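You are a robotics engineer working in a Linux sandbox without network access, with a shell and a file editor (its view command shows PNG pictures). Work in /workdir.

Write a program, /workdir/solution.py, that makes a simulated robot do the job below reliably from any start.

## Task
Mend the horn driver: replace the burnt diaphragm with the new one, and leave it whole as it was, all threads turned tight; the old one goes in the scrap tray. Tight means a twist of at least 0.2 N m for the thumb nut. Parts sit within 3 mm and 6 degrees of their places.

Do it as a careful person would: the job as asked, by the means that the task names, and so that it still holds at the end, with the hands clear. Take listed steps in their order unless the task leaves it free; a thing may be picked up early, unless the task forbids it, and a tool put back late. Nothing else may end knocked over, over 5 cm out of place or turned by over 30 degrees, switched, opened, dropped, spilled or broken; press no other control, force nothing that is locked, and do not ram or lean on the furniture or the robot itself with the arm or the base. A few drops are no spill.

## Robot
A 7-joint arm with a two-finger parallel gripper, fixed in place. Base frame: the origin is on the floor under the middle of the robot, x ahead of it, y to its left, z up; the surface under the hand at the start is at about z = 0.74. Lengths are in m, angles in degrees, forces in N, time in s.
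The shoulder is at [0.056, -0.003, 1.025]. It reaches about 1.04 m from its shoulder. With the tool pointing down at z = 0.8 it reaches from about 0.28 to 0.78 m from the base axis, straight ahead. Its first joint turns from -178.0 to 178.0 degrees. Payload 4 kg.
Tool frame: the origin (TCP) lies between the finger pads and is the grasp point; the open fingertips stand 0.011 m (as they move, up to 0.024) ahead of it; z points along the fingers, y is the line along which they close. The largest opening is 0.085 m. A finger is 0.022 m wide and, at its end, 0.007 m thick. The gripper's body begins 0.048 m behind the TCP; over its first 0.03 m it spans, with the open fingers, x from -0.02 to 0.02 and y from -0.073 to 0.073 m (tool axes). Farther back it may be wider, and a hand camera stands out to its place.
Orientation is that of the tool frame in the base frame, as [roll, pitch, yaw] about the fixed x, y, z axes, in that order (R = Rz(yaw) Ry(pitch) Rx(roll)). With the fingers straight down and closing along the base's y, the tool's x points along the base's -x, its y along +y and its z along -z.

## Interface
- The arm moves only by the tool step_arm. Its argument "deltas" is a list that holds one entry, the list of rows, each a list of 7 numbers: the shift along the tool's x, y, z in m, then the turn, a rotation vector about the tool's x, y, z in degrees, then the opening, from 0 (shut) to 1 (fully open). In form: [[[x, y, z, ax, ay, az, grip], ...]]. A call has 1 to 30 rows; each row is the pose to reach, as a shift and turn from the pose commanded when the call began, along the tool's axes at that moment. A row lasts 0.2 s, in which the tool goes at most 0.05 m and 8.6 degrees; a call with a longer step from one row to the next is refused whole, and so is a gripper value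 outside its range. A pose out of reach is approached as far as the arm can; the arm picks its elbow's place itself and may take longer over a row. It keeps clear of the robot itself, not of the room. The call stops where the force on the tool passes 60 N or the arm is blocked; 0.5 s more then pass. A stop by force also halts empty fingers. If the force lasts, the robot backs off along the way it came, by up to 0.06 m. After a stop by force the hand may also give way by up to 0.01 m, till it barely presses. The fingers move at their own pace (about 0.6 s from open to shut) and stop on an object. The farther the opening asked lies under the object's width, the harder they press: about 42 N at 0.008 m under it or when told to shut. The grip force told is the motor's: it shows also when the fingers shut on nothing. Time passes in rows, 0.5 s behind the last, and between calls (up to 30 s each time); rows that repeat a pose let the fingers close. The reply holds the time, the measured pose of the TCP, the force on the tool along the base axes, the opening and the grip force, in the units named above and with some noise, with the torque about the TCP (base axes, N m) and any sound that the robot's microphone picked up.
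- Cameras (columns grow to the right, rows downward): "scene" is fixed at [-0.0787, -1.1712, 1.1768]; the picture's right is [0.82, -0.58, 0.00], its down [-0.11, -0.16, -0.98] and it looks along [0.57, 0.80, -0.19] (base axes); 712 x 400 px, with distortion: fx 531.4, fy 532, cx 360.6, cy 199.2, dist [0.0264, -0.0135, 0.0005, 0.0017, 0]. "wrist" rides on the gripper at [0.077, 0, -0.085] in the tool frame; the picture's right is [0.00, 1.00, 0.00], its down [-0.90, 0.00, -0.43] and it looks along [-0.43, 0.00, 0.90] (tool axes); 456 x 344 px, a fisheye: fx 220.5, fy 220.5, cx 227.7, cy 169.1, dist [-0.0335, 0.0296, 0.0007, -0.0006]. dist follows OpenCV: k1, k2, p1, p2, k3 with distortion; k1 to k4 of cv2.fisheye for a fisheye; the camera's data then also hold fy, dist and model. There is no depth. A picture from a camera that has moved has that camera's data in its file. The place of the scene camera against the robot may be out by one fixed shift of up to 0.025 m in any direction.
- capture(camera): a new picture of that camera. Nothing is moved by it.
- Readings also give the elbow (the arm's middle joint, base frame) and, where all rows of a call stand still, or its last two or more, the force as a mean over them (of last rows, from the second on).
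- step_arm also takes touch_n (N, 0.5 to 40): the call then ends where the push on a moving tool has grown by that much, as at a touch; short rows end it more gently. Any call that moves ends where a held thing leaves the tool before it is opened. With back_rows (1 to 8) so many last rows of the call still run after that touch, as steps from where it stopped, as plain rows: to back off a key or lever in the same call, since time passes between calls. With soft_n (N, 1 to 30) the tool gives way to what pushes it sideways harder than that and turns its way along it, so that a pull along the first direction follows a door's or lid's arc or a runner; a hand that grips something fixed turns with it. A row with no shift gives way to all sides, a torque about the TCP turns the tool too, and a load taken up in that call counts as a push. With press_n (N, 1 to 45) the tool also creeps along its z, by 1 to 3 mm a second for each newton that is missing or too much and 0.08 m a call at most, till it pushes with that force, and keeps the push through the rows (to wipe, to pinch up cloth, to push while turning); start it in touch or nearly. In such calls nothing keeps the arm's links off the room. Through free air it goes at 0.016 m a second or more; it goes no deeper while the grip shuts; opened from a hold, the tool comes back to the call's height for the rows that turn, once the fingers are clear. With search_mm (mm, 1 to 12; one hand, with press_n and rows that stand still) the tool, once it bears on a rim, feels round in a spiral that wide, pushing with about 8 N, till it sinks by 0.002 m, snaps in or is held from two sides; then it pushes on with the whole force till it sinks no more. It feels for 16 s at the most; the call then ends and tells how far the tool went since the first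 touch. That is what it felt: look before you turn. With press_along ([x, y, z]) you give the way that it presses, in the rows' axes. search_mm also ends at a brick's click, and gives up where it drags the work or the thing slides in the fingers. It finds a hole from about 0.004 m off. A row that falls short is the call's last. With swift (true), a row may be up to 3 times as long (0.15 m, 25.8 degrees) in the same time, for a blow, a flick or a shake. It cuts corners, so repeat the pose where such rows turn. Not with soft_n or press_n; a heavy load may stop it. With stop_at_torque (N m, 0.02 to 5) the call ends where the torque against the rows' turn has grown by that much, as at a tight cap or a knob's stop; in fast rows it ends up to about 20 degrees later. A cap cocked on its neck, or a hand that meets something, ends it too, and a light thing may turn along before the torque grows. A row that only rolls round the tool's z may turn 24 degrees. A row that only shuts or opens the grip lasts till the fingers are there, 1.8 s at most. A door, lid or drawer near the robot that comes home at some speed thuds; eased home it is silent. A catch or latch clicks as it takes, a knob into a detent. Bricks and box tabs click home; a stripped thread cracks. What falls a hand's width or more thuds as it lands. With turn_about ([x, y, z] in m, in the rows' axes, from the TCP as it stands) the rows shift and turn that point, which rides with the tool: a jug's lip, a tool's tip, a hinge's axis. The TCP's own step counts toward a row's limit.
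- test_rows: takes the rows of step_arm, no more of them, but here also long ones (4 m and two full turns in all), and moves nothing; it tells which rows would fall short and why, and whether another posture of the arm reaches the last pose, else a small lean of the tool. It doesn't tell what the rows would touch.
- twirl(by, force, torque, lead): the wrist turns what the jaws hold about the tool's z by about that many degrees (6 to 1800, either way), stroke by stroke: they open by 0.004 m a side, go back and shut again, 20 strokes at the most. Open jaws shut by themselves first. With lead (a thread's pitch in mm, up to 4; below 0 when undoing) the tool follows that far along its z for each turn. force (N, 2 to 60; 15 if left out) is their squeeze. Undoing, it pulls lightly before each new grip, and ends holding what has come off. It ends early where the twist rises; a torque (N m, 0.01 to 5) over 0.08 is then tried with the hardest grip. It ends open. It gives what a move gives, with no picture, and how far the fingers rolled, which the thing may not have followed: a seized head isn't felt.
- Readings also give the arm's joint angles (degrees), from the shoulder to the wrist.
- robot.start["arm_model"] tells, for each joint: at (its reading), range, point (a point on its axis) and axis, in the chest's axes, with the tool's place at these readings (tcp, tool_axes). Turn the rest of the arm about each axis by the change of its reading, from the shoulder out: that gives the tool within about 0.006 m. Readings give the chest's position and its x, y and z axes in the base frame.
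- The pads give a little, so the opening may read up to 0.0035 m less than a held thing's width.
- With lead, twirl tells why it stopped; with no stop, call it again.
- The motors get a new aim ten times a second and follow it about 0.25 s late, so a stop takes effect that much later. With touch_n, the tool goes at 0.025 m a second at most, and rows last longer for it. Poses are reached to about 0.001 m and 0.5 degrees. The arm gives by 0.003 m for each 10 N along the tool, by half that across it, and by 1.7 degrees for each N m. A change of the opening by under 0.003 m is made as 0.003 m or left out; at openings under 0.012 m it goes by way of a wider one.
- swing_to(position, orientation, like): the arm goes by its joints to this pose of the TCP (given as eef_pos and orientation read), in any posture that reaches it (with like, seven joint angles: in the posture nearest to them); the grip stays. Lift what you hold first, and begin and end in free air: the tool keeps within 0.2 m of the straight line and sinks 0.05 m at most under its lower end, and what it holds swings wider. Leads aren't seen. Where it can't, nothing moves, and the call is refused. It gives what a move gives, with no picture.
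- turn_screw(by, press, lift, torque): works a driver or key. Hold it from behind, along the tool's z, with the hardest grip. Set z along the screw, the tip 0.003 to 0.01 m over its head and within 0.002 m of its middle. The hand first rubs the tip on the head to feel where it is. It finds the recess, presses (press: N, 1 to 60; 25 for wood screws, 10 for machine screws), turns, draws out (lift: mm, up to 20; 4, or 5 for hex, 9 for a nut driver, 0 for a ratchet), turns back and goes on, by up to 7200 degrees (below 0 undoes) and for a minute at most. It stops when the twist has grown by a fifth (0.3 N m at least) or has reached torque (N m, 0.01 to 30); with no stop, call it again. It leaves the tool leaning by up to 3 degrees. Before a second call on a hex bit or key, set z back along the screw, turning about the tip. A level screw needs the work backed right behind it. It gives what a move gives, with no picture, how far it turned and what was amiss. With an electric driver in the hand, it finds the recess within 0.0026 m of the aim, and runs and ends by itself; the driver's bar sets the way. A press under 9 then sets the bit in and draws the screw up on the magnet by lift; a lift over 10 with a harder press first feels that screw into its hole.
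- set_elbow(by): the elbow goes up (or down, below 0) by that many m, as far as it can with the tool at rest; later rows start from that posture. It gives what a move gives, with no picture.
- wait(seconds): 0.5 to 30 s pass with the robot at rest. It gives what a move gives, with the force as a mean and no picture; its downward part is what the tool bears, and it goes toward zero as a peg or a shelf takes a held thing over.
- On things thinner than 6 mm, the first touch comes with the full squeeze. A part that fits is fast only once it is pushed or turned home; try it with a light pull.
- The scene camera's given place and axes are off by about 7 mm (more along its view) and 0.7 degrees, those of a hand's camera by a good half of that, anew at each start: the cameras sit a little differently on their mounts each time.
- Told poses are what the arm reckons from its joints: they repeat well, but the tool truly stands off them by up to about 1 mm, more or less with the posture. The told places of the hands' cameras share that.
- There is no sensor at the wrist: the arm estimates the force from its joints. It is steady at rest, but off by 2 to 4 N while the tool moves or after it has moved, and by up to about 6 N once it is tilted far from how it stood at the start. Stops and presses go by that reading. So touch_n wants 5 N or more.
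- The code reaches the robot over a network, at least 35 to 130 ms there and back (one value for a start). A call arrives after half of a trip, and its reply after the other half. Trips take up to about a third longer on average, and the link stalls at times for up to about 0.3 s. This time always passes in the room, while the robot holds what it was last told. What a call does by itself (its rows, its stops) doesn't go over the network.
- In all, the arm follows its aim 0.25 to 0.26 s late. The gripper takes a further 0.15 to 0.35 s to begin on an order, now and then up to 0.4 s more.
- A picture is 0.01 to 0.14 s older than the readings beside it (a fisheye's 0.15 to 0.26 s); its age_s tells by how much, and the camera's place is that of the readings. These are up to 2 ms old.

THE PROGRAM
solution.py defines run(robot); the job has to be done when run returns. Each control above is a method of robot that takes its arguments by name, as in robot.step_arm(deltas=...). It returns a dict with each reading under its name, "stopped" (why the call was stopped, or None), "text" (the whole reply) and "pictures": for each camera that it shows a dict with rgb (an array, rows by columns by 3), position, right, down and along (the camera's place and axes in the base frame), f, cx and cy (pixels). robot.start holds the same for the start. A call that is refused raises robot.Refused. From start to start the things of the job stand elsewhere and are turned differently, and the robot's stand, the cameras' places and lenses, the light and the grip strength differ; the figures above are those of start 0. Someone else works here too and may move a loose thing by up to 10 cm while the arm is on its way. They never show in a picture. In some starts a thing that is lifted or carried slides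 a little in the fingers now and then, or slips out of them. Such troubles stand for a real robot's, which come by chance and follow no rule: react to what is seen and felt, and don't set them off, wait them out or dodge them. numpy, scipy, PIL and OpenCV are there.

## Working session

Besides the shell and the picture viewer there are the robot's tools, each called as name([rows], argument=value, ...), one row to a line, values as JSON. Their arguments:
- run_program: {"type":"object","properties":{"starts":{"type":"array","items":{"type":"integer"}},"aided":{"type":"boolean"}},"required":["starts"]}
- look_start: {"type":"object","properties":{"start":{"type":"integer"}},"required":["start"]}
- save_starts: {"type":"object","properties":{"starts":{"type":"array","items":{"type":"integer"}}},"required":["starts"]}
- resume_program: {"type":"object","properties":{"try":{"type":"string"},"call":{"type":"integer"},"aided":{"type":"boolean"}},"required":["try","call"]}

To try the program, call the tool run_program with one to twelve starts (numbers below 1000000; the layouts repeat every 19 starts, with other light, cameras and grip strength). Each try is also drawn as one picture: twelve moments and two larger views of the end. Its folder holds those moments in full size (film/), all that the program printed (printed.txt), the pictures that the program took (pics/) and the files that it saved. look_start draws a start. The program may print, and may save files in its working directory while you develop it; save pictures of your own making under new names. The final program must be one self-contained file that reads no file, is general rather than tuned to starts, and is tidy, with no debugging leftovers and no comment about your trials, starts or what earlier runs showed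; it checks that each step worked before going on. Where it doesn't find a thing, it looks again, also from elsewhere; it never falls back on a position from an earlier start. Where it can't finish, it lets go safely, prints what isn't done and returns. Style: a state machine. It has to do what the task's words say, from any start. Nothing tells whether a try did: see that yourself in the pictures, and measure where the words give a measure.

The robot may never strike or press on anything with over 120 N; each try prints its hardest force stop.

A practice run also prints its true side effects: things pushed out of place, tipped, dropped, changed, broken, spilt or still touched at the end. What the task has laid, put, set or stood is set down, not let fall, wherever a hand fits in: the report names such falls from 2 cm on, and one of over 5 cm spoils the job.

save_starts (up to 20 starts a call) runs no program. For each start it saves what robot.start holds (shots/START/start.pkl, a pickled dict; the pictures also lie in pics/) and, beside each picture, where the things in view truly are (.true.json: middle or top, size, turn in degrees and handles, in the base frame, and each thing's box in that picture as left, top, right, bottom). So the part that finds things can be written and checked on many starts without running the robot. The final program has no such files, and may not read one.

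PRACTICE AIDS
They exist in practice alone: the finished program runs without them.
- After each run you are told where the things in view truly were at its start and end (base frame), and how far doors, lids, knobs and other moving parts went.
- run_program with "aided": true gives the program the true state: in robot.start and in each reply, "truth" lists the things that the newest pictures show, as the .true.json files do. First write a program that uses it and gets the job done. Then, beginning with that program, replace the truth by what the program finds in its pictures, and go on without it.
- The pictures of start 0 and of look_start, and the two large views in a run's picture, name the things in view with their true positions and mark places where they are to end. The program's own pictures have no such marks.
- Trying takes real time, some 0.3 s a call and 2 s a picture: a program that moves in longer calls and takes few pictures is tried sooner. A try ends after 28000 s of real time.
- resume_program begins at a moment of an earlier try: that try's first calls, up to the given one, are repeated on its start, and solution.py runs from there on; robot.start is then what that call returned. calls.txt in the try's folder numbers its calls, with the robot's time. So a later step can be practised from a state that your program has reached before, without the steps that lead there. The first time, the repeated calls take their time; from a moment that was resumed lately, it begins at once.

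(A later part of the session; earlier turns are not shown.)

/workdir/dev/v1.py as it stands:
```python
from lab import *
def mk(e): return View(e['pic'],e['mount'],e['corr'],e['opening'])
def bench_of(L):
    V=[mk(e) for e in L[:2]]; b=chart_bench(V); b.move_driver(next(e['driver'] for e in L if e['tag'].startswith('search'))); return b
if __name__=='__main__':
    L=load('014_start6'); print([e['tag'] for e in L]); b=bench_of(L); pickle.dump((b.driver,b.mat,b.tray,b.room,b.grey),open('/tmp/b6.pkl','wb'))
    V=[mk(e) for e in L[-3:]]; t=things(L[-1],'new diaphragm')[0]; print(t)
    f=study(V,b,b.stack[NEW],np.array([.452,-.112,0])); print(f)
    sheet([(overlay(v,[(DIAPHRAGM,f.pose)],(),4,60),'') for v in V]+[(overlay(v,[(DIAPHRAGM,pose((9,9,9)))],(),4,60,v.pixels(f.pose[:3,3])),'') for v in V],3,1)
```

```bash
cd /workdir && cat src/f_bench.py
```

```text
# ---------------------------------------------------------------- what stands where

class Place(Enum):
    SEAT = 'in its seat'
    LOOSE = 'loose on its stud'
    BENCH = 'on the bench'
    TRAY = 'in the scrap tray'
    HAND = 'in the hand'
    ASTRAY = 'lying astray'
    LOST = 'not to be found'


@dataclass(eq=False)
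class Part:
    kind: Kind
    seat: np.ndarray
    place: Place
    pose: np.ndarray

    @property
    def middle(self):
        return placed(self.pose, self.kind.middle)


class Bench:
    """All that is known of the bench and the things on it. The room is a chart of how far each
    cell is from anything that is not bare table or mat."""

    def __init__(self, driver, mat, tray, room, grey):
        self.driver, self.mat, self.tray, self.room, self.grey = driver, mat, tray, room, grey
        self.nuts = [Part(NUT, seat_of(NUT, stud), Place.SEAT, driver @ seat_of(NUT, stud)) for stud in STUDS]
        self.stack = {kind: Part(kind, seat_of(kind), Place.SEAT, driver @ seat_of(kind))
                      for kind in (COVER, FELT, RING, GASKET, BURNT, NEW)}
        self.stack[NEW].place = Place.LOST
        self.layers = [self.stack[kind] for kind in (NEW, GASKET, RING, FELT, COVER)]
        self.parts = [*self.nuts, *self.stack.values()]

    @property
    def level(self):
        """The height of the mat's top."""
        return self.driver[2, 3] - MAGNET_HEIGHT

    def beneath(self, part):
        """The part that this one rests on in the mended driver."""
        return self.stack[COVER] if part.kind is NUT else self.layers[self.layers.index(part) - 1]

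    def steps(self):
        """What is left to do, in order: pairs of a part and the place that it has to get to."""
        burnt = self.stack[BURNT]
        if burnt.place is Place.TRAY:
            missing = list(itertools.dropwhile(lambda part: part.place is Place.SEAT, self.layers))
            off = [part for part in (*self.nuts, *missing[:0:-1]) if missing and part.place in (Place.SEAT, Place.LOOSE)]
        else:
            missing = self.layers
            off = [part for part in (*self.nuts, *missing[:0:-1]) if part.place is not Place.BENCH]
        nuts = [nut for nut in self.nuts if missing or nut.place is not Place.SEAT]
        return ([(part, Place.BENCH) for part in off] + [(burnt, Place.TRAY)] * (burnt.place is not Place.TRAY)
                + [(part, Place.SEAT) for part in (*missing, *nuts)])

    def move_driver(self, driver):
        for part in self.parts:
            if part.place in (Place.SEAT, Place.LOOSE):
                part.pose = driver @ inverse(self.driver) @ part.pose
        self.driver = driver
        self.mat[2, 3] = self.tray[2, 3] = self.level

    def members(self, without=None):
        """The magnet and the parts that are in their seats."""
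        return [(MAGNET, np.eye(4))] + [(part.kind.shape, part.seat) for part in self.lying(without)
                                        if part.place is Place.SEAT]

    def lying(self, without=None):
        return [part for part in self.parts if part is not without and part.place not in (Place.HAND, Place.LOST)]

    def bodies(self, without=None):
        return [(MAGNET, self.driver), (TRAY, self.tray)] + [(part.kind.shape, part.pose) for part in self.lying(without)]

    def neighbours(self, part):
        """The bodies that may hide some of a part."""
        return [(shape, frame) for shape, frame in self.bodies(part) if apart(frame[:3, 3], part.middle) < 0.18]

    def lookalikes(self, part):
        return [(other.kind.shape, other.pose) for other in self.lying(part)
                if not other.kind.shade and abs(other.kind.colour[0] - part.kind.colour[0]) < 30]

    def columns(self, without=None):
        """Upright cylinders (middle, radius, top) that enclose everything."""
        columns = [(self.driver[:3, 3], 0.076, self.driver[2, 3] + 0.055), (self.tray[:3, 3], 0.088, self.level + 0.025)]
        for part in self.lying(without):
            skin = placed(part.pose, part.kind.skin)
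            columns.append((part.middle, apart(skin, part.middle).max(), skin[:, 2].max()))
        return columns

    def beyond_mat(self, places):
        """How far each place lies outside the mat (below 0: on it)."""
        return (np.abs(placed(inverse(self.mat), places)[..., :2]) - MAT_HALF).max(-1)

    def in_tray(self, places):
        return (np.abs(placed(inverse(self.tray), places)[..., :2]) < (0.058, 0.053)).all(-1)

    def lies_in_tray(self, part):
        return self.in_tray(part.middle) and part.middle[2] < self.level + 0.03

    def floor(self, places):
        return self.level + np.where(self.in_tray(places), TRAY_FLOOR, -MAT_HEIGHT * (self.beyond_mat(places) > 0))

    def gaps(self, points, without=None):
        """How far each point is from the table and all that is on it."""
        gaps = points[:, 2] - self.level + MAT_HEIGHT
        for shape, frame in [(MAT, self.mat), *self.bodies(without)]:
            near = (gaps < 0.17) & ((apart(points, frame[:3, 3]) < 0.11) | (shape is MAT))
            if near.any():
                gaps[near] = np.minimum(gaps[near], shape.distance(placed(inverse(frame), points[near])))
        return gaps

    def relief(self, place, part):
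        """A chart of the height of what a part could rest on round this place."""
        near = apart(CHART, place) < 0.07 + part.kind.radius * MM
        levels = self.level + np.arange(-9, 130, 2) * MM
        filled = self.gaps((CHART[near][:, None] + np.outer(levels, UP)).reshape(-1, 3), part) < 0
        heights = np.full(near.shape, self.level, np.float32)
        heights[near] = (filled.reshape(-1, len(levels)) * levels).max(1) + MM
        return heights

    def hand_clearance(self, tool, openings, without=None):
        """The least room that the hand has beyond its margins."""
        points, margins = hand_skin(*openings)
        return (self.gaps(placed(tool, points), without) - margins).min()

    def over_mat(self, places):
        """The nearest places over which the hand keeps clear of the things behind and beside the mat."""
        return placed(self.mat, np.clip(placed(inverse(self.mat), places), (-0.42, -0.25, -1), (0.42, 0.13, 1)))

    def overhang(self, tool):
        """How far the hand sticks out behind or beside the mat, where other things stand."""
        points = placed(tool, hand_skin(FULL_OPENING)[0][::5])
        along, back = placed(inverse(self.mat), points)[:, :2].T
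        back -= 0.5 * (points[:, 2] - self.level)
        return max((back - MAT_HALF[1]).max(), (np.abs(along) - MAT_HALF[0] - 0.08).max(), 0)

    def off_seat(self, part):
        """A part's pose as seen from its seat."""
        return inverse(self.driver @ part.seat) @ part.pose

    def place_of(self, part):
        """What a part's pose makes of it."""
        miss = self.off_seat(part)
        if np.hypot(*miss[:2, 3]) < 2.6 * MM and tilt_of(miss) < 5:
            if part.kind is NUT and miss[2, 3] < THREAD_LENGTH + 3.5 * MM:
                return Place.LOOSE
            if abs(miss[2, 3]) < 2.6 * MM and (part.kind is not COVER or abs(wrap(bearing(miss[:, 0]), 120)) < 4):
                return Place.SEAT
        if tilt_of(part.pose) < 4 and abs(part.pose[2, 3] - self.floor(part.middle)) < 3 * MM:
            skin = placed(part.pose, part.kind.skin)
            if min(shape.distance(placed(inverse(frame), skin)).min() for shape, frame in self.bodies(part)) > 5 * MM:
                return Place.BENCH
        return Place.ASTRAY

    def spots(self, part, start):
        """Free, flat places for a part, each with a cost, those nearest to the start first."""
        radius = part.kind.radius * MM
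        places = CHART[::6, ::6].reshape(-1, 3)
        beyond = self.beyond_mat(places)
        free = (self.room[::6, ::6].ravel() > radius + 0.015) & (np.abs(beyond) > radius + 0.018)
        free &= (beyond < 0) | ((places[:, 0] < self.mat[0, 3]) & (beyond < 0.11))
        way = (places - start)[:, :2]
        costs = np.linalg.norm(way, axis=1) + 0.04 * (beyond > 0) + np.maximum(places[:, 0] - self.mat[0, 3], 0)
        for middle, size, top in self.columns(part):
            tall = top > self.level + 0.05
            free &= apart(places, middle) > size + radius + (0.045 if tall else 0.03)
            if apart(middle, start) > size + 0.03:
                along = np.clip(way @ (middle - start)[:2] / ((way ** 2).sum(1) + 1e-9), 0, 1)
                costs += 0.08 * (np.linalg.norm(along[:, None] * way - (middle - start)[:2], axis=1) < size + radius)
        return [(costs[index], places[index] + UP * self.floor(places[index]))
                for index in np.argsort(costs) if free[index]]


# ---------------------------------------------------------------- choosing holds

SQUEEZE, SPARE = 9 * MM, 14 * MM
MOST_LEAN = 62
DETOUR = 400


@dataclass(eq=False)
class Grasp:
    """A way to hold a part: its pose in the tool frame, its width there, the opening from which
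    the fingers shut, the tilt at which it can be set down (0 is upright), and how awkward it is."""
    hold: np.ndarray
    width: float
    opening: float
    rest: float
    cost: float
    sure: bool = True

    @property
    def openings(self):
        return self.opening, self.width

    @property
    def straight(self):
        return tilt_of(self.hold) > 172 and self.hold[2, 3] > fingertip(self.width)


def stance(kind, hold, rest):
    """The tool's pose, leant by as little as can be, when the held part rests at this tilt over the origin."""
    axis = (FLIP @ hold)[:3, 2]
    tool = pose(turn=(rest - tilt_of(FLIP @ hold)) * heading(bearing(axis) + 90)) @ FLIP
    middle = placed(tool @ hold, kind.middle)
    return nudged(tool, (-middle[0], -middle[1], -placed(tool @ hold, kind.skin)[:, 2].min()))


def can_rest(kind, hold, rest, openings):
    tool = stance(kind, hold, rest)
    points, margins = hand_skin(*openings)
    return 180 - tilt_of(tool) <= MOST_LEAN and (placed(tool, points)[:, 2] > margins).all()


def resting(kind, grasp):
    """The tool's pose when the held part, or else the hand, meets the floor."""
    tool = stance(kind, grasp.hold, grasp.rest)
    return nudged(tool, -UP * placed(tool, hand_skin(*grasp.openings)[0])[:, 2].min(initial=0))


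def usual_grasp(kind):
    width = kind.bands[0][0] * MM
    return Grasp(inverse(pose(UP * (kind.tips * MM + fingertip(width))) @ FLIP), width, width + SPARE, 0, 0)


@lru_cache(None)
def other_grasps(kind):
    """Holds from all round the closing line, for a part that lies on its side, head or askew."""
    grasps = []
    rests = {NUT: (0, 85), COVER: (0, 72), NEW: (0, 58, 70), BURNT: (0,)}.get(kind, (0, 58))
    for (size, bottom, top), pitch, depth, offset, spare in itertools.product(
            kind.bands, range(-180, 180, 6), (12, 7, 4, 1, -2), (0, -5, 5), (SPARE, SPARE / 2)):
        width = size * MM
        hold = inverse(pose(UP * (bottom + top) / 2 * MM, (0, pitch, 0)) @ FLIP
                       @ pose((offset * MM, 0, depth * MM - fingertip(width))))
        line = placed(hold, np.outer(np.arange(bottom + 0.25, top, 0.5) * MM, UP))
        touch = 0.5 * ((np.abs(line[:, 0]) < 10 * MM) & (line[:, 2] < fingertip(width) - MM)).sum()
        if touch < 4:
            continue
        rest = next((rest for rest in rests if can_rest(kind, hold, rest, (width + spare, width))), None)
        cost = 40 + 3 * (10 - min(touch, 10)) + 25 * (spare < SPARE) + abs(offset) + max(4 - depth, 0)
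        if rest is not None:
            cost += (180 - tilt_of(stance(kind, hold, rest))) ** 2 / 80
        grasps.append(Grasp(hold, width, width + spare, rest, cost))
    return grasps


def pose_cost(arm, bench, tool):
    """How awkward a pose is to get to, about in degrees of turning."""
    stretch = arm.stretch(tool)
    failures = sum(apart(failed[:3, 3], tool[:3, 3]) < 0.04 and np.linalg.norm(turn_of(inverse(failed) @ tool)) < 25
                   for failed in arm.shunned)
    return (0.1 * abs(arm.values(tool)[3] - arm.values(arm.aim)[3]) + 1500 * bench.overhang(tool) + 150 * failures
            + 1000 * max(stretch - arm.span + 0.012, 0) + 400 * max(0.46 - stretch, 0))


def spun(bench, part, grasps):
    """These grasps from all round the part's axis: for each its cost, the tool's pose and itself."""
    tilt = tilt_of(part.pose)
    if 5 < tilt < 175:
        first = bearing(part.pose[2, :2])
    else:
        first = 0 if part.kind is COVER else bearing(bench.driver[:3, 0] @ part.pose[:3, :3])
    for spin in first + np.arange(0, 360, 15):
        frame = part.pose @ pose(turn=UP * spin)
        slope = np.degrees(np.arcsin(min(abs(frame[2, 1]), 1)))
        for grasp in grasps:
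            lean = np.degrees(np.arccos(np.clip(-frame[2, :3] @ grasp.hold[2, :3], -1, 1)))
            if lean <= MOST_LEAN and slope < 45:
                detour = 0 if grasp.rest == 0 else DETOUR / 2 if (grasp.rest or 180) < tilt - 15 else DETOUR
                yield grasp.cost + detour + lean ** 2 / 80 + slope, frame @ inverse(grasp.hold), grasp


def pinches(part):
    """Grasps across any level line, by which a part is moved out of a tight place as it lies."""
    skin = placed(part.pose, part.kind.skin)
    for yaw, lean, depth, offset in itertools.product(range(0, 360, 10), (0, -12, 12, -24, 24, -36, 36),
                                                      (9, 5, 2, -10), (0, -5, 5)):
        tips = tool_pose(part.middle, yaw) @ pose(turn=(0, lean, 0)) @ pose((offset * MM, 0, depth * MM))
        local = placed(inverse(tips), skin)
        between = local[(np.abs(local[:, 0]) < 10 * MM) & (local[:, 2] < -MM)]
        if len(between) < 10:
            continue
        left, right = (between[between[:, 1] * side > (between[:, 1] * side).max() - MM].mean(0) for side in (-1, 1))
        width = right[1] - left[1]
        skew = np.linalg.norm(turn_between(unit(right - left), (0, 1, 0)))
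        if skew < 22 and width < FULL_OPENING - SPARE:
            tool = tips @ pose((0, (left[1] + right[1]) / 2, -fingertip(width)))
            cost = DETOUR + 60 + 2 * skew + lean ** 2 / 80 + abs(offset) + 3 * (9 - depth)
            yield cost, tool, Grasp(None, round(width, 3), round(width + 0.65 * SPARE, 3), None, cost)


def plan_grasp(arm, bench, part, options, suits):
    """The best of these options that is clear all the way, as a grasp and the tool's pose for it, or None."""
    best = np.inf, None
    for cost, tool, grasp in sorted(options, key=lambda option: option[0]):
        if cost >= best[0]:
            break
        if (not (arm.reaches(tool) and arm.reaches(backed(tool, 0.02)))
                or part.kind.shape.distance(placed(inverse(part.pose) @ tool, hand_skin(grasp.width + 4 * MM)[0])).min() < MM
                or any(bench.hand_clearance(backed(tool, back), grasp.openings[:1 if back else 2], part) < 0
                       for back in (0, 0.015, 0.035))):
            continue
        found = Grasp(inverse(tool) @ part.pose, grasp.width, grasp.opening,
                      tilt_of(part.pose) if grasp.rest is None else grasp.rest, cost)
        room = bench.hand_clearance(nudged(tool, UP * 0.008), grasp.openings[:1], part)
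        cost += pose_cost(arm, bench, tool) + 3000 * max(0.007 - room, 0)
        if cost < best[0]:
            best = min(best, (cost + 100 * (not suits(found)), (found, tool)), key=lambda option: option[0])
    return best[1]


def plan_fit(arm, bench, part, grasp):
    """The turn of the held part about its axis at which the hand has room at its seat, or None."""
    spins = [0] if part.kind is COVER else np.arange(0, 360, 60) - bearing(grasp.hold[0, :2])
    options = []
    for spin in spins if grasp.straight else []:
        tool = bench.driver @ part.seat @ pose(turn=UP * spin) @ inverse(grasp.hold)
        if arm.reaches(tool) and bench.hand_clearance(tool, grasp.openings, part) > -MM:
            options.append((pose_cost(arm, bench, tool), spin))
    return min(options)[1] if options else None


def plan_set_down(arm, bench, part, grasp):
    """Where on the bench, and at what yaw, to set the held part down: a frame for resting()."""
    rest = resting(part.kind, grasp)
    best = np.inf, None
    for cost, spot in bench.spots(part, arm.aim[:3, 3]):
        if 1000 * cost >= best[0]:
            break
        for yaw in arm.values(arm.aim)[3] + np.arange(0, 360, 20):
            frame = pose(spot, UP * yaw)
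            tool = frame @ rest
            if arm.stretch(nudged(tool, UP * 0.07)) < arm.span and arm.reaches(tool):
                radial = abs(heading(yaw) @ heading(arm.azimuth(spot))) * (not grasp.straight)
                total = 1000 * cost + 3 * pose_cost(arm, bench, tool) + 150 * radial
                if total < best[0] and bench.hand_clearance(nudged(tool, UP * 0.018), grasp.openings[:1], part) > 0.007:
                    best = total, frame
    if best[1] is None:
        raise Setback(f'there is no free place for the {part.kind.name}')
    return best[1]


def plan_scrap(arm, bench, grasp):
    """Where in the tray to lay the held diaphragm: a frame for resting(), leant if reach needs it."""
    rest = resting(BURNT, grasp)
    points, margins = hand_skin(grasp.opening)
    best = np.inf, None
    for x, y, yaw in itertools.product(range(-24, 25, 6), range(-18, 19, 6), range(0, 360, 30)):
        frame = pose(placed(bench.tray, (x * MM, y * MM, TRAY_FLOOR)), UP * (bearing(bench.tray[:, 0]) + yaw))
        raised = nudged(frame @ rest, UP * 0.025)
        lean = turn_of(arm.within_reach(raised) @ inverse(raised))
        frame = nudged(frame, UP * BURNT.radius * MM * np.sin(np.radians(np.linalg.norm(lean))), lean)
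        tool = frame @ rest
        cost = np.hypot(x, y) + 4 * np.linalg.norm(lean)
        if cost < best[0] and arm.reaches(tool):
            room = (TRAY.distance(placed(inverse(bench.tray) @ nudged(tool, UP * 0.008), points)) - margins).min()
            cost += pose_cost(arm, bench, tool) + 4000 * max(0.008 - room, 0)
            if cost < best[0] and room > 2 * MM:
                best = cost, frame
    return best[1]


def route(arm, bench, goal, load):
    """Poses that take the hand and its load (points in the tool frame) over all that is in the way."""
    points = np.vstack([hand_skin(round(arm.grip, 3))[0][::2], load])
    ways = [arm.aim, *arm.between(arm.aim, goal, 0.025)]
    columns = bench.columns() + [(bench.driver[:3, 3], np.inf, bench.level + 0.008)]
    heights = []
    for way in ways:
        world = placed(way, points)
        heights.append(way[2, 3] + max((top + 0.011 - world[apart(world, middle) < size + 0.012, 2]).max(initial=0)
                                       for middle, size, top in columns))
    heights = np.minimum(np.maximum.accumulate(heights), np.maximum.accumulate(heights[::-1])[::-1])
    heights = np.max([heights, [*heights[1:], 0], [0, *heights[:-1]]], 0)
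    return [arm.within_reach(nudged(way, UP * (height - way[2, 3]))) for way, height in zip(ways, heights)] + [goal]
```

```bash
cd /workdir && cat src/d_chart.py src/e_arm.py; cat dev/harness.py dev/x_near.py dev/x_drop.py
```

```text
# ---------------------------------------------------------------- the bench from above

CELL = 2 * MM
CHART = np.stack(np.meshgrid(np.arange(0.2, 1.0, CELL), np.arange(-0.7, 0.75, CELL), [0.0], indexing='ij'), -1)[:, :, 0]


def cell_of(points):
    """Places as pixels of the chart."""
    return (np.asarray(points)[..., 1::-1] - CHART[0, 0, 1::-1]) / CELL


def chart_of(view, image, height, bodies=()):
    """An image of the view laid out on the level at this height, and where that is seen."""
    points = CHART + UP * height
    seen = view.shows(points[::2, ::2].reshape(-1, 3), bodies).reshape(points[::2, ::2].shape[:2])
    seen = cv2.resize(seen.astype(np.float32), points.shape[1::-1]) > 0.99
    return sample(image, view.pixels(points)), seen


def bench_grey(view, height):
    """The bench's colour in this view, which is taken as grey."""
    colours, seen = chart_of(view, view.rgb, height)
    colours = colours[seen & (np.hypot(CHART[..., 0] - 0.58, CHART[..., 1] / 2) < 0.2)]
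    return np.median(colours[colours.mean(1) >= np.percentile(colours.mean(1), 30)], 0) + 1


def hsv_of(rgb, grey):
    return cv2.cvtColor(((rgb + 6.0) / (grey + 6.0)).astype(np.float32), cv2.COLOR_RGB2HSV)


def coloured(hsv, colour):
    first, last, least, most = colour
    return ((hsv[..., 0] - first) % 360 <= last - first) & (hsv[..., 1] >= least) & (hsv[..., 1] <= most)


def likeness(view, kind, grey, known=()):
    """Which pixels have the part's colour and show none of the known bodies."""
    hsv = hsv_of(blur(view.rgb, 0.6), grey)
    around = cv2.medianBlur(np.clip(hsv[::2, ::2, 2] * 100, 1, 255).astype(np.uint8), 75)
    lightness = hsv[..., 2] * 100 / cv2.resize(around, hsv.shape[1::-1])
    shade = {0: hsv[..., 2] > 0.15, 1: lightness > 1.13, -1: lightness < 0.78}[kind.shade]
    cream = (kind is FELT) & coloured(hsv, CREAM) & (hsv[..., 2] > 0.65)
    mask = (coloured(hsv, kind.colour) & shade | cream).astype(np.float32)
    for shape, frame in known:
        outline = cv2.convexHull(view.pixels(placed(frame, shape.points * 1.1)).round().astype(np.int32))
        cv2.fillConvexPoly(mask, outline, 0)
    return mask


def circle_chart(view, radius, height):
    """For each cell, how much of a level circle about it lies on edges (0 to 1)."""
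    colours, seen = chart_of(view, view.rgb.astype(np.float32), height)
    level = blur(colours.mean(2), 3)[..., None] + 25
    dx, dy = (cv2.Sobel(colours, cv2.CV_32F, *order, scale=0.125) / level for order in ((1, 0), (0, 1)))
    strength = (dx * dx + dy * dy).mean(2)
    scale = seen / (strength + 0.025 ** 2)
    half = int(radius / CELL) + 3
    y, x = np.mgrid[-half:half + 1, -half:half + 1]
    ring = np.exp(-(np.hypot(x, y) - radius / CELL) ** 2)
    angle = 2 * np.arctan2(y, x)
    return sum(cv2.filter2D(slope.mean(2) * scale, -1, ring * wave / ring.sum()) for slope, wave in (
        (dx * dx - dy * dy, np.cos(angle)), (2 * dx * dy, np.sin(angle)))).clip(0).astype(np.float32)


def part_chart(view, kind, floor, grey, known=()):
    """For each cell, how likely the part lies there, on a floor at this height."""
    radius, height = np.array(kind.rim) * MM
    tint, seen = chart_of(view, likeness(view, kind, grey, known), floor + height * 0.8)
    patch = np.clip(2.5 * (blur(tint * seen, 0.75 * radius / CELL) - blur(tint * seen, 2 * radius / CELL)), 0, 0.6)
    circle = cv2.dilate(circle_chart(view, radius, floor + height), None)
    if kind.shade:
        return blur(circle * patch * 2, 1)
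    return blur(patch * (0.6 + circle) + 0.4 * circle * (kind is NUT), 1)


def peaks(chart, least, gap):
    """The places of the chart's peaks, the highest first."""
    tops = (chart >= least) & (chart == cv2.dilate(chart, np.ones((2 * int(gap / CELL) + 1,) * 2)))
    return CHART[tops][np.argsort(-chart[tops])]


def spot_driver(view, top, grey):
    """The rough pose of the assembled driver, whose magnet's top is at about this height."""
    nuts = cv2.dilate(part_chart(view, NUT, top + SEAT_HEIGHTS[NUT] * MM, grey), None)
    body = sum(cv2.dilate(circle_chart(view, radius * MM, top + height * MM), None, iterations=2)
               for radius, height in ((COVER.rim[0], SEAT_HEIGHTS[COVER] + COVER.rim[1]), (73, 0)))
    fits = []
    for yaw in range(0, 120, 3):
        chart = body * np.prod([sample(nuts, cell_of(CHART + 0.06 * heading(yaw + third))) + 0.05
                                for third in THIRDS], 0) ** (1 / 3)
        fits.append(Fit(chart.max(), pose(CHART.reshape(-1, 3)[chart.argmax()] + UP * top, UP * yaw)))
    return best_of(fits)


def spot_tray(view, floor, grey):
    """The rough pose of the red tray, or None."""
    red, seen = chart_of(view, coloured(hsv_of(blur(view.rgb, 0.6), grey), TRAY_COLOUR).astype(np.float32), floor + 0.02)
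    red = cv2.morphologyEx(((red > 0.5) & seen).astype(np.uint8), cv2.MORPH_CLOSE, np.ones((9, 9)))
    for outline in sorted(cv2.findContours(red, cv2.RETR_EXTERNAL, cv2.CHAIN_APPROX_NONE)[0], key=len, reverse=True):
        corners = cv2.boxPoints(cv2.minAreaRect(outline))[:, ::-1] * CELL + CHART[0, 0, :2]
        sides = sorted(np.diff(corners[:3], axis=0), key=np.linalg.norm)
        if np.linalg.norm(sides[0]) > 0.11 and np.linalg.norm(sides[1]) < 0.16:
            return pose([*corners.mean(0), floor], UP * bearing(sides[1]))
    return None


def merged_chart(views, height, bodies):
    """The bench's colours from several views, and where they are known."""
    total, weight = 0, 0
    for view in views:
        colours, seen = chart_of(view, view.rgb.astype(np.float32), height, bodies)
        share = np.minimum(cv2.distanceTransform(seen.astype(np.uint8), cv2.DIST_L2, 3), 40)
        total, weight = total + colours * share[..., None], weight + share
    return total / np.maximum(weight, 1e-6)[..., None], weight > 0


def spot_mat(colours, plain, inside):
    """The pose of the mat, which is bluer than the table. Its y points away from the robot."""
    blueness = np.log((colours[..., 2] + 6) / (colours[..., :2].mean(2) + 6))
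    share = blur(plain, 1.5)
    blueness = blur(blueness * plain, 1.5) / np.maximum(share, 1e-3)
    known = np.dstack([blueness, share > 0.7]).astype(np.float32)
    border = [(MAT_HALF * np.roll((side, along), axis), np.roll((side, 0), axis)) for axis in (0, 1) for side in (-1, 1)
              for along in np.linspace(-0.95, 0.95, int(MAT_HALF[1 - axis] / 0.01))]
    border, outward = (np.array(group) @ (1, 1j) for group in zip(*border))

    def merits(middles, yaw, gap):
        ends = [middles[:, None] + (border + side * gap * outward) * np.exp(1j * np.radians(yaw)) for side in (-1, 1)]
        inner, outer = (sample(known, cell_of(np.stack([end.real, end.imag], -1))) for end in ends)
        return (np.clip(inner[..., 0] - outer[..., 0], -0.05, 0.05) * inner[..., 1] * outer[..., 1]).mean(1)

    middle, yaw = complex(*inside[:2]), -90.0
    for spans, step, turns, gap in ((MAT_HALF, 0.012, np.arange(-90, 90, 2.5), 0.014),
                                    ((0.03, 0.016), 0.004, np.arange(-3, 3.1, 0.6), 0.007),
                                    ((0.008, 0.005), 0.001, np.arange(-0.8, 0.9, 0.2), 0.003)):
        shifts = np.add.outer(np.arange(-spans[0], spans[0], step), 1j * np.arange(-spans[1], spans[1], step)).ravel()
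        trials = [(middle + shifts * np.exp(1j * np.radians(yaw + turn)), yaw + turn) for turn in turns]
        scores = np.array([merits(*trial, gap) for trial in trials])
        turn, shift = np.unravel_index(scores.argmax(), scores.shape)
        middle, yaw = trials[turn][0][shift], trials[turn][1]
    return pose([middle.real, middle.imag, inside[2]], UP * yaw)


# ---------------------------------------------------------------- the arm

FULL_OPENING = 85 * MM
YAW_RANGE = 160
FLIP = pose(turn=(180, 0, 0))


class Setback(Exception):
    """A step did not go as planned."""


def tool_pose(place, yaw, lean=(0, 0)):
    """The tool pointing down, its camera toward the yaw, and then leant about the base's x and y."""
    return pose(place, (*lean, 0)) @ pose(turn=UP * yaw) @ FLIP


def backed(tool, distance):
    return tool @ pose(-UP * distance)


class Arm:
    def __init__(self, robot):
        self.robot = robot
        model = robot.start['arm_model']
        base, shoulder, _, elbow, _, wrist, _ = np.array(model['point'])
        self.shoulder = np.array(robot.start['chest position']) + (*base[:2], shoulder[2])
        self.hand_length = np.linalg.norm(wrist - model['tcp'])
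        self.span = np.linalg.norm(elbow - shoulder) + np.linalg.norm(wrist - elbow) - 4 * MM
        self.grip = FULL_OPENING
        self.read(robot.start)
        self.mount = inverse(self.tool) @ camera_pose(robot.start['pictures']['wrist'])
        self.correction = np.eye(4)
        self.shunned = []

    def read(self, reply, aim=None, trust=0.5):
        """Takes in a reply, and draws the commanded pose toward the measured one by the trust."""
        self.tool = pose(reply['eef_pos'], Rotation.from_euler('xyz', reply['orientation'], degrees=True)
                         .as_rotvec(degrees=True))
        self.opening, self.gripping = reply['opening'], reply['gripper_force'] > 1
        self.stopped = reply['stopped'] or ''
        miss = np.eye(4) if aim is None else inverse(aim) @ self.tool
        if aim is None or self.stopped or (trust and np.linalg.norm(miss[:3, 3]) > 2.5 * MM):
            self.aim = self.tool
        else:
            self.aim = aim @ pose(trust * miss[:3, 3], trust * turn_of(miss))

    def azimuth(self, place):
        return bearing(place - self.shoulder)

    def values(self, tool):
        """A tool pose as place, yaw and lean, with the yaw as the wrist has to turn to it."""
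        lean = turn_between(UP, -tool[:3, 2])
        azimuth = self.azimuth(tool[:3, 3])
        yaw = bearing(pose(turn=-lean)[:3, :3] @ tool[:3, 0])
        return np.array([*tool[:3, 3], azimuth + wrap(yaw - azimuth), *lean[:2]])

    def twist(self, tool):
        """How far the wrist is turned from its middle in this pose."""
        return self.values(tool)[3] - self.azimuth(tool[:3, 3])

    def upright(self, place, twist=0):
        """The tool pointing down at a place, or leant as far as reach needs it."""
        return self.within_reach(tool_pose(place, self.azimuth(place) + twist))

    def stretch(self, tool):
        return np.linalg.norm(tool[:3, 3] - self.hand_length * tool[:3, 2] - self.shoulder)

    def reaches(self, tool):
        return 0.34 < self.stretch(tool) < self.span and abs(self.twist(tool)) <= YAW_RANGE

    def within_reach(self, tool):
        """The pose leant outward by as little as it takes to reach it."""
        axis = heading(self.azimuth(tool[:3, 3]) - 90)
        for angle in np.arange(0, 45, 0.5):
            leant = nudged(tool, turn=axis * angle)
            if self.stretch(leant) < self.span:
                break
        return leant

    def is_at(self, tool):
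        miss = inverse(tool) @ self.tool
        return np.linalg.norm(miss[:3, 3]) < 3 * MM and np.linalg.norm(turn_of(miss)) < 2.5

    def send(self, rows, trust=0.5, **options):
        rows = [[*map(float, row), float(self.grip / FULL_OPENING)] for row in rows]
        aim = self.aim @ pose(rows[-1][:3], rows[-1][3:6])
        self.read(self.robot.step_arm(deltas=[rows], **options), aim, trust)

    def between(self, start, end, step):
        """The poses after the start and up to the end, in rows of at most this step."""
        first, last = self.values(start), self.values(end)
        turn = abs(last[3] - first[3]) + 1.5 * np.linalg.norm(last[4:] - first[4:])
        count = int(np.ceil(max(np.linalg.norm(last[:3] - first[:3]) / step, turn / 8.2, 1)))
        return [tool_pose(way[:3], way[3], way[4:]) for way in np.linspace(first, last, count + 1)[1:]]

    def move(self, *ways, step=0.03, **options):
        """Moves through the poses, till the last or till something stops it."""
        poses = [row for pair in zip((self.aim, *ways), ways) for row in self.between(*pair, step)]
        for first in range(0, len(poses), 20):
            steps = [inverse(self.aim) @ row for row in poses[first:first + 20]]
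            self.send([[*row[:3, 3], *turn_of(row)] for row in steps], **options)
            if self.stopped:
                break

    def feel(self, goal, step=1.5 * MM, force=5):
        """Moves gently toward the goal, and tells whether it met something."""
        self.move(goal, step=step, touch_n=force, trust=0)
        return 'force' in self.stopped

        self.grip = min(opening, FULL_OPENING)
        self.send([[0] * 6], trust=0)

    def stroke(self, opening, twist, pitch=0.0):
        """Sets the grip, then rolls to this twist of the wrist, following a thread of this pitch."""
        self.grip = opening
        angle = self.twist(self.aim) - twist
        self.send([[0, 0, pitch * turned / 360, 0, 0, turned]
                   for turned in np.linspace(0, angle, int(np.ceil(abs(angle) / 23)) + 1)], trust=0)

    def feel_for_hole(self):
        self.send([[0] * 6] * 3, press_n=8, search_mm=3)
        self.aim = self.tool

    def twirl_tight(self, torque):
        """Turns the nut between the fingers on, and tells whether the twist has reached the torque."""
        self.read(self.robot.twirl(by=720, force=20, torque=torque, lead=PITCH / MM))
        self.grip = self.opening
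        return 'torque asked' in self.stopped

    def swing(self, tool):
        self.read(self.robot.swing_to(
            position=tool[:3, 3].tolist(), like=[0, 0, 0, 95, 0, 60, 0],
            orientation=Rotation.from_matrix(tool[:3, :3]).as_euler('xyz', degrees=True).tolist()))

    def look(self):
        return View(self.robot.capture(camera='wrist')['pictures']['wrist'], self.mount, self.correction, self.opening)


# ================= development harness (not part of the final program)
import pickle, time, traceback, random
_f = open('out.txt', 'w'); _T0 = time.time(); PICS = []; NOW = dict(truth=[], t=0, calls=0, tag='', reply=None)
np.set_printoptions(precision=1, suppress=True, linewidth=200)
def log(*a): print(*a, file=_f, flush=True)
def mm(x): return (np.array(x) * 1e3).round(1)
class Proxy:
    def __init__(s, robot): s.robot = robot; s.start = robot.start; s.Refused = robot.Refused
    def __getattr__(s, name):
        def call(**k):
            NOW['calls'] += 1
            try: r = getattr(s.robot, name)(**k)
            except s.Refused as e: log('    REFUSED', name, str(e)[:300]); raise
            if name == 'capture':
                NOW['truth'] = r.get('truth', [])
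                if SAVE: PICS.append(dict(tag=NOW['tag'], cam=k['camera'], pic=r['pictures'][k['camera']], truth=NOW['truth'], opening=JOB.arm.opening, corr=JOB.arm.correction, mount=JOB.arm.mount, t=NOW['t'], driver=None if JOB.bench is None else JOB.bench.driver))
            elif 'time_s' in r:
                NOW['t'] = r['time_s']; NOW['reply'] = r
                extra = {q: r[q] for q in r if q not in ('stopped', 'text', 'time_s', 'eef_pos', 'orientation', 'wrist_force', 'torque', 'opening', 'gripper_force', 'joint angles', 'elbow', "joints allow a turn about the tool's z of", 'chest position', 'chest axes', 'truth', 'pictures', 'arm_model', 'mean force', 'stops so far') and not q.startswith('stopped in row')}
                if extra or (r['stopped'] and 'as much as was asked' not in r['stopped']): log('    >>', NOW['calls'], name, str(extra)[:400], r['stopped'], r['joint angles'])
            return r
        return call
def true_err(kind, frame):
    ts = [t for t in NOW['truth'] if t['name'] == kind.name and 'centre' in t]
    if not ts: return 'no truth'
    mid = placed(frame, kind.middle); t = min(ts, key=lambda t: np.linalg.norm(t['centre'] - mid)); c = np.array(t['centre'])
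    if kind is COVER: c = c - 0.0153 * heading(t['yaw'] + 90)
    return f"err {mm(mid - c)} tilt {tilt_of(frame):.1f}/{t['tilt']}" + (f" yaw {wrap(bearing(frame[:, 0]) - t['yaw'] - 90, 120):.1f}" if kind is COVER else '')
def watch(name, tell):
    f = globals()[name]
    def g(*a, **k):
        t0 = time.process_time(); r = f(*a, **k); dt = time.process_time() - t0
        log('   ', f'p{len(PICS) - 1}', name, tell(r, *a), f'cpu {dt:.0f}' if dt > 3 else ''); return r
    globals()[name] = g
def drv(fit):
    m = [t for t in NOW['truth'] if t['name'] == 'driver magnet' and 'centre' in t]
    return f'{fit.support:.2f} ' + (f"err {mm(fit.pose[:3, 3] - [*m[0]['centre'][:2], .804])} yaw {wrap(bearing(fit.pose[:, 0]) - m[0]['yaw'] - 90, 120):.1f}" if m else '')
watch('fit_lying', lambda r, v, b, p: f'{r.support:.2f} {true_err(p.kind, r.pose)}')
watch('fit_on_stud', lambda r, v, b, p: f'{r.support:.2f} {true_err(p.kind, r.pose)} rise {mm(r.pose[2, 3] - b.driver[2, 3] - .041)}')
watch('fit_held', lambda r, v, b, p, g, o: f'{r.support:.2f} {true_err(p.kind, r.pose)} hold {mm((inverse(v.tool) @ r.pose)[:3, 3])} open {mm(o)}')
_best = Study.best
def best(s):
    t0 = time.process_time(); r = _best(s); log('   ', f'p{len(PICS) - 1} study {r.support:.2f} {true_err(s.kind, r.pose)} hint {mm(s.hint[:2])} cpu {time.process_time() - t0:.0f}'); return r
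Study.best = best
_set_grip = Arm.set_grip
def set_grip(s, opening):
    _set_grip(s, opening)
    if NOW.get('state') == 'take' and opening < JOB.grasp.width: log('    shut to', mm(s.opening), 'force', NOW['reply']['gripper_force'])
Arm.set_grip = set_grip
watch('fit_driver', lambda r, *a: drv(r))
watch('calibrate_camera', lambda r, *a: f'{drv(r[0])} corr {mm(r[1][:3, 3])} {turn_of(r[1])}')
watch('chart_bench', lambda b, *a: b and f"{drv(Fit(1, b.driver))} mat {mm(b.mat[:2, 3])} {bearing(b.mat[:, 0]):.0f} tray {mm(b.tray[:2, 3])} true {[(t.get('centre'), t['yaw']) for t in NOW['truth'] if t['name'] in ('grey bench mat', 'scrap tray') and 'centre' in t]}")
def wrap_state(name):
    f = getattr(Job, name)
    def g(s):
        NOW['tag'] = name + (' ' + s.part.kind.name if s.part else ''); NOW['state'] = name
        if name != 'choose': log(f"{NOW['tag'].upper()} ({s.part.place.name if s.part else ''}) call {NOW['calls']} t {NOW['t']:.0f} real {time.time() - _T0:.0f}")
        if time.time() - _T0 > CAP: raise RuntimeError('out of time')
        hook(s, name)
        try: return f(s)
        except (Setback, s.robot.Refused) as e: log('  SETBACK', e, '| at', mm(s.arm.tool[:3, 3]), s.arm.values(s.arm.tool)[3:], NOW['reply']['joint angles'], s.arm.stopped[:90]); raise
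    setattr(Job, name, g)
for _s in State:
    if _s is not State.DONE: wrap_state(_s.name.lower())
_touch = Job.touch_down
def touch_down(s, target, *a):
    r = _touch(s, target, *a); log('    touch', mm(r), 'lateral', mm(s.arm.tool[:2, 3] - target[:2, 3]), 'at', mm(target[:3, 3]), 'tw %.0f' % s.arm.twist(target), s.arm.values(target)[4:], NOW['reply']['joint angles']); return r
Job.touch_down = touch_down
_choose = Job.choose_grasp
def choose_grasp(s):
    t0 = time.process_time(); g, tool = _choose(s); log('    grasp w', mm(g.width), 'open', mm(g.opening), 'rest', g.rest, 'at', mm(tool[:3, 3]), 'tw %.0f' % s.arm.twist(tool), s.arm.values(tool)[4:], 'cpu %.0f' % (time.process_time() - t0)); return g, tool
Job.choose_grasp = choose_grasp
def hook(job, name): pass
SAVE = True; CAP = 4500
def run(robot):
    global JOB, RNG
    RNG = random.Random(int(robot.start['pictures']['wrist']['rgb'].sum()))
    JOB = Job(Proxy(robot))
    try: JOB.run()
    except Exception: log(traceback.format_exc())
    finally:
        log('END', NOW['calls'], NOW['t'], round(time.time() - _T0), 'left', len(JOB.bench.steps()) if JOB.bench else None, JOB.trouble)
        pickle.dump(PICS, open('log.pkl', 'wb'))
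_stroke = Arm.stroke
def stroke(s, opening, twist, pitch=0.0):
    _stroke(s, opening, twist, pitch)
    if pitch: NOW.setdefault('tq', []).append(NOW['reply']['torque'][2])
    elif twist == 0 and NOW.get('tq'): log('    stroke torques', NOW['tq'][-7:]); NOW['tq'] = []
Arm.stroke = stroke
_travel = Job.travel
DROPS = dict(n=0, last=None)
def travel(s, goal, opening=None):
    arm = s.arm
    key = (id(s.part), s.goal)
    if s.holding and s.part.kind is NUT and key != DROPS['last'] and NOW['state'] in ('set_down', 'fit') and apart(goal[:3, 3], arm.aim[:3, 3]) > 0.03:
        DROPS['last'] = key
        if RNG.random() < 0.7 and DROPS['n'] < 4:
            ways = route(arm, s.bench, goal, placed(s.grasp.hold, s.part.kind.skin))
            rs = np.array([apart(w[:3, 3], s.bench.driver[:3, 3]) for w in ways])
            k = int(np.argmin(np.abs(rs - RNG.uniform(0.05, 0.105))[2:-1])) + 2
            grip = arm.grip
            arm.move(*ways[:k])
            arm.grip = s.grasp.width + 0.006
            arm.move(*ways[k:k + 1]); arm.send([[0] * 6] * 3); arm.set_grip(grip)
            DROPS['n'] += 1
            log('  INJECTED DROP', s.part.kind.name, mm(arm.tool[:3, 3]), 'from driver', mm(apart(arm.tool[:3, 3], s.bench.driver[:3, 3])), 'gripping', arm.gripping)
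            s.check_hold()
    return _travel(s, goal, opening)
Job.travel = travel
_travel = Job.travel
DROPS = dict(n=0, last=None)
def travel(s, goal, opening=None):
    arm = s.arm
    key = (id(s.part), s.goal)
    if s.holding and key != DROPS['last'] and NOW['state'] in ('set_down', 'fit', 'scrap') and apart(goal[:3, 3], arm.aim[:3, 3]) > 0.03:
        DROPS['last'] = key
        if RNG.random() < (0.6 if s.part.kind is NUT else 0.45):
            ways = route(arm, s.bench, goal, placed(s.grasp.hold, s.part.kind.skin))
            cum = np.cumsum([0] + [np.linalg.norm(a[:3, 3] - b[:3, 3]) for a, b in zip([arm.aim] + ways, ways)])[1:]
            k = int(np.searchsorted(cum, cum[-1] * RNG.uniform(0.25, 0.9))); k = min(max(k, 2), len(ways) - 1)
            grip = arm.grip
            arm.move(*ways[:k - 1])
            arm.grip = s.grasp.width + 0.006
            arm.move(*ways[k - 1:k + 1]); arm.send([[0] * 6] * 3); arm.set_grip(grip)
            DROPS['n'] += 1
            log('  INJECTED DROP', s.part.kind.name, mm(arm.tool[:3, 3]), 'from driver', mm(apart(arm.tool[:3, 3], s.bench.driver[:3, 3])), 'gripping', arm.gripping)
            s.check_hold()
    return _travel(s, goal, opening)
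Job.travel = travel
```

```bash
cd /workdir && grep -n -B6 -A8 "not where it was" runs/019_start123/out.txt | head -120; cat dev/t1.py
```

```text
207-    p100 fit_driver 0.63 err [-1.3 -2.1 -0.6] yaw -0.7 
208-    p100 fit_on_stud 0.48 err [-1.  -1.4 -0.9] tilt 0.0/0 rise 5.7 
209-    stroke torques [-0.08, -0.02, -0.1, 0.0, -0.02, 0.02, 0.07]
210-    >> 371 twirl {'fingers rolled': 1.0, 'strokes': 2} the twist at the wrist rose to the torque asked for [-5.5, 57.4, -55.4, 67.9, 45.4, 76.4, -29.3]
211-    p101 fit_driver 0.57 err [-1.9 -1.  -0.6] yaw -0.2 
212-    p101 fit_on_stud 0.34 err [-2.1 -1.4 -2.5] tilt 0.0/0 rise -1.9 
213:  SETBACK the thumb nut is not where it was | at [615.7 182.2 906.5] [17.  -0.1  0.3] [-5.2, 55.3, -55.9, 65.4, 43.7, 79.8, -27.8] 
214-SEARCH THUMB NUT (LOST) call 374 t 950 real 2460
215-    p105 study 0.70 err [-0.8 -0.  -0.2] tilt 0.9/0 hint [606. 178.] cpu 11
216-SCREW THUMB NUT (LOOSE) call 384 t 966 real 2501
217-    p106 fit_driver 0.61 err [-0.6 -1.2 -0.6] yaw -0.8 
218-    p106 fit_on_stud 0.36 err [-0.  -1.6 -0.4] tilt 0.0/0 rise 0.2 
219:  SETBACK the thumb nut is not where it was | at [615.1 181.1 902.7] [177.8   0.1   0.1] [-10.1, 67.3, -82.3, 66.1, 66.0, 92.4, 122.9] 
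220-SEARCH THUMB NUT (LOST) call 386 t 979 real 2520
221-    p110 study 0.66 err [-1.1 -0.  -0.5] tilt 1.2/0 hint [606. 178.] cpu 10
222-SCREW THUMB NUT (LOOSE) call 397 t 999 real 2564
223-    p111 fit_driver 0.62 err [-0.9 -1.1 -0.6] yaw -0.9 
224-    p111 fit_on_stud 0.41 err [-0.2 -1.5 -0.8] tilt 0.0/0 rise -0.2 
225-    >> 404 twirl {'fingers rolled': 0.0, 'strokes': 2} the twist at the wrist rose to the torque asked for [33.6, 47.8, 31.6, 70.3, -24.7, 68.3, 16.0]
226-    p112 fit_driver 0.58 err [-1.6 -1.  -0.6] yaw -0.3 
227-    p112 fit_on_stud 0.35 err [-1.6 -1.4 -2.4] tilt 0.0/0 rise -1.8 
228:  SETBACK the thumb nut is not where it was | at [616.4 182.4 907.7] [17.5  0.  -0.1] [33.5, 45.9, 31.9, 67.9, -23.5, 72.2, 15.0] 
229-SEARCH THUMB NUT (LOST) call 407 t 1039 real 2614
230-    p116 study 0.63 err [-1.4 -0.  -1. ] tilt 0.4/0 hint [606. 180.] cpu 11
231-SCREW THUMB NUT (LOOSE) call 417 t 1055 real 2646
232-    p117 fit_driver 0.63 err [-1.5 -0.6 -0.6] yaw -0.8 
233-    p117 fit_on_stud 0.52 err [-1.  -0.9 -1. ] tilt 0.0/0 rise -0.4 
234-    >> 424 twirl {'fingers rolled': 0.0, 'strokes': 2} the twist at the wrist rose to the torque asked for [46.9, 58.6, 67.0, 71.5, -52.8, 81.3, 32.5]
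235-    p118 fit_driver 0.60 err [-1.7 -0.7 -0.6] yaw -0.6 
236-    p118 fit_on_stud 0.42 err [-1.4 -1.1 -2.1] tilt 0.0/0 rise -1.5 
from v1 import *
L=load('017_start34'); ims=[]
for i in (31,32,33,34,35,36,37):
    e=L[i]; v=mk(e); t=min(things(e,'thumb nut'),key=lambda t:apart(t['centre'],(.718,-.006,0))); print(i,t['centre'],t['tilt'],t.get('size'))
    T=pose(t['centre'],(180,0,0))@pose(-NUT.middle)
    f=refine([v],NUT.members,T,(3,3,.01,.01,.01,.01)); print('   ',round(f.support,2),(f.pose-T)[:3,3]*1e3, 'eye',(v.eye-T[:3,3])*1e3)
    ims.append(overlay(v,[(NUT.shape,T)],sc=4,half=40))
ims.append(0*ims[0]); cv2.imwrite('/tmp/m.png',np.vstack([np.hstack(ims[:4]),np.hstack(ims[4:])])[...,::-1])
```

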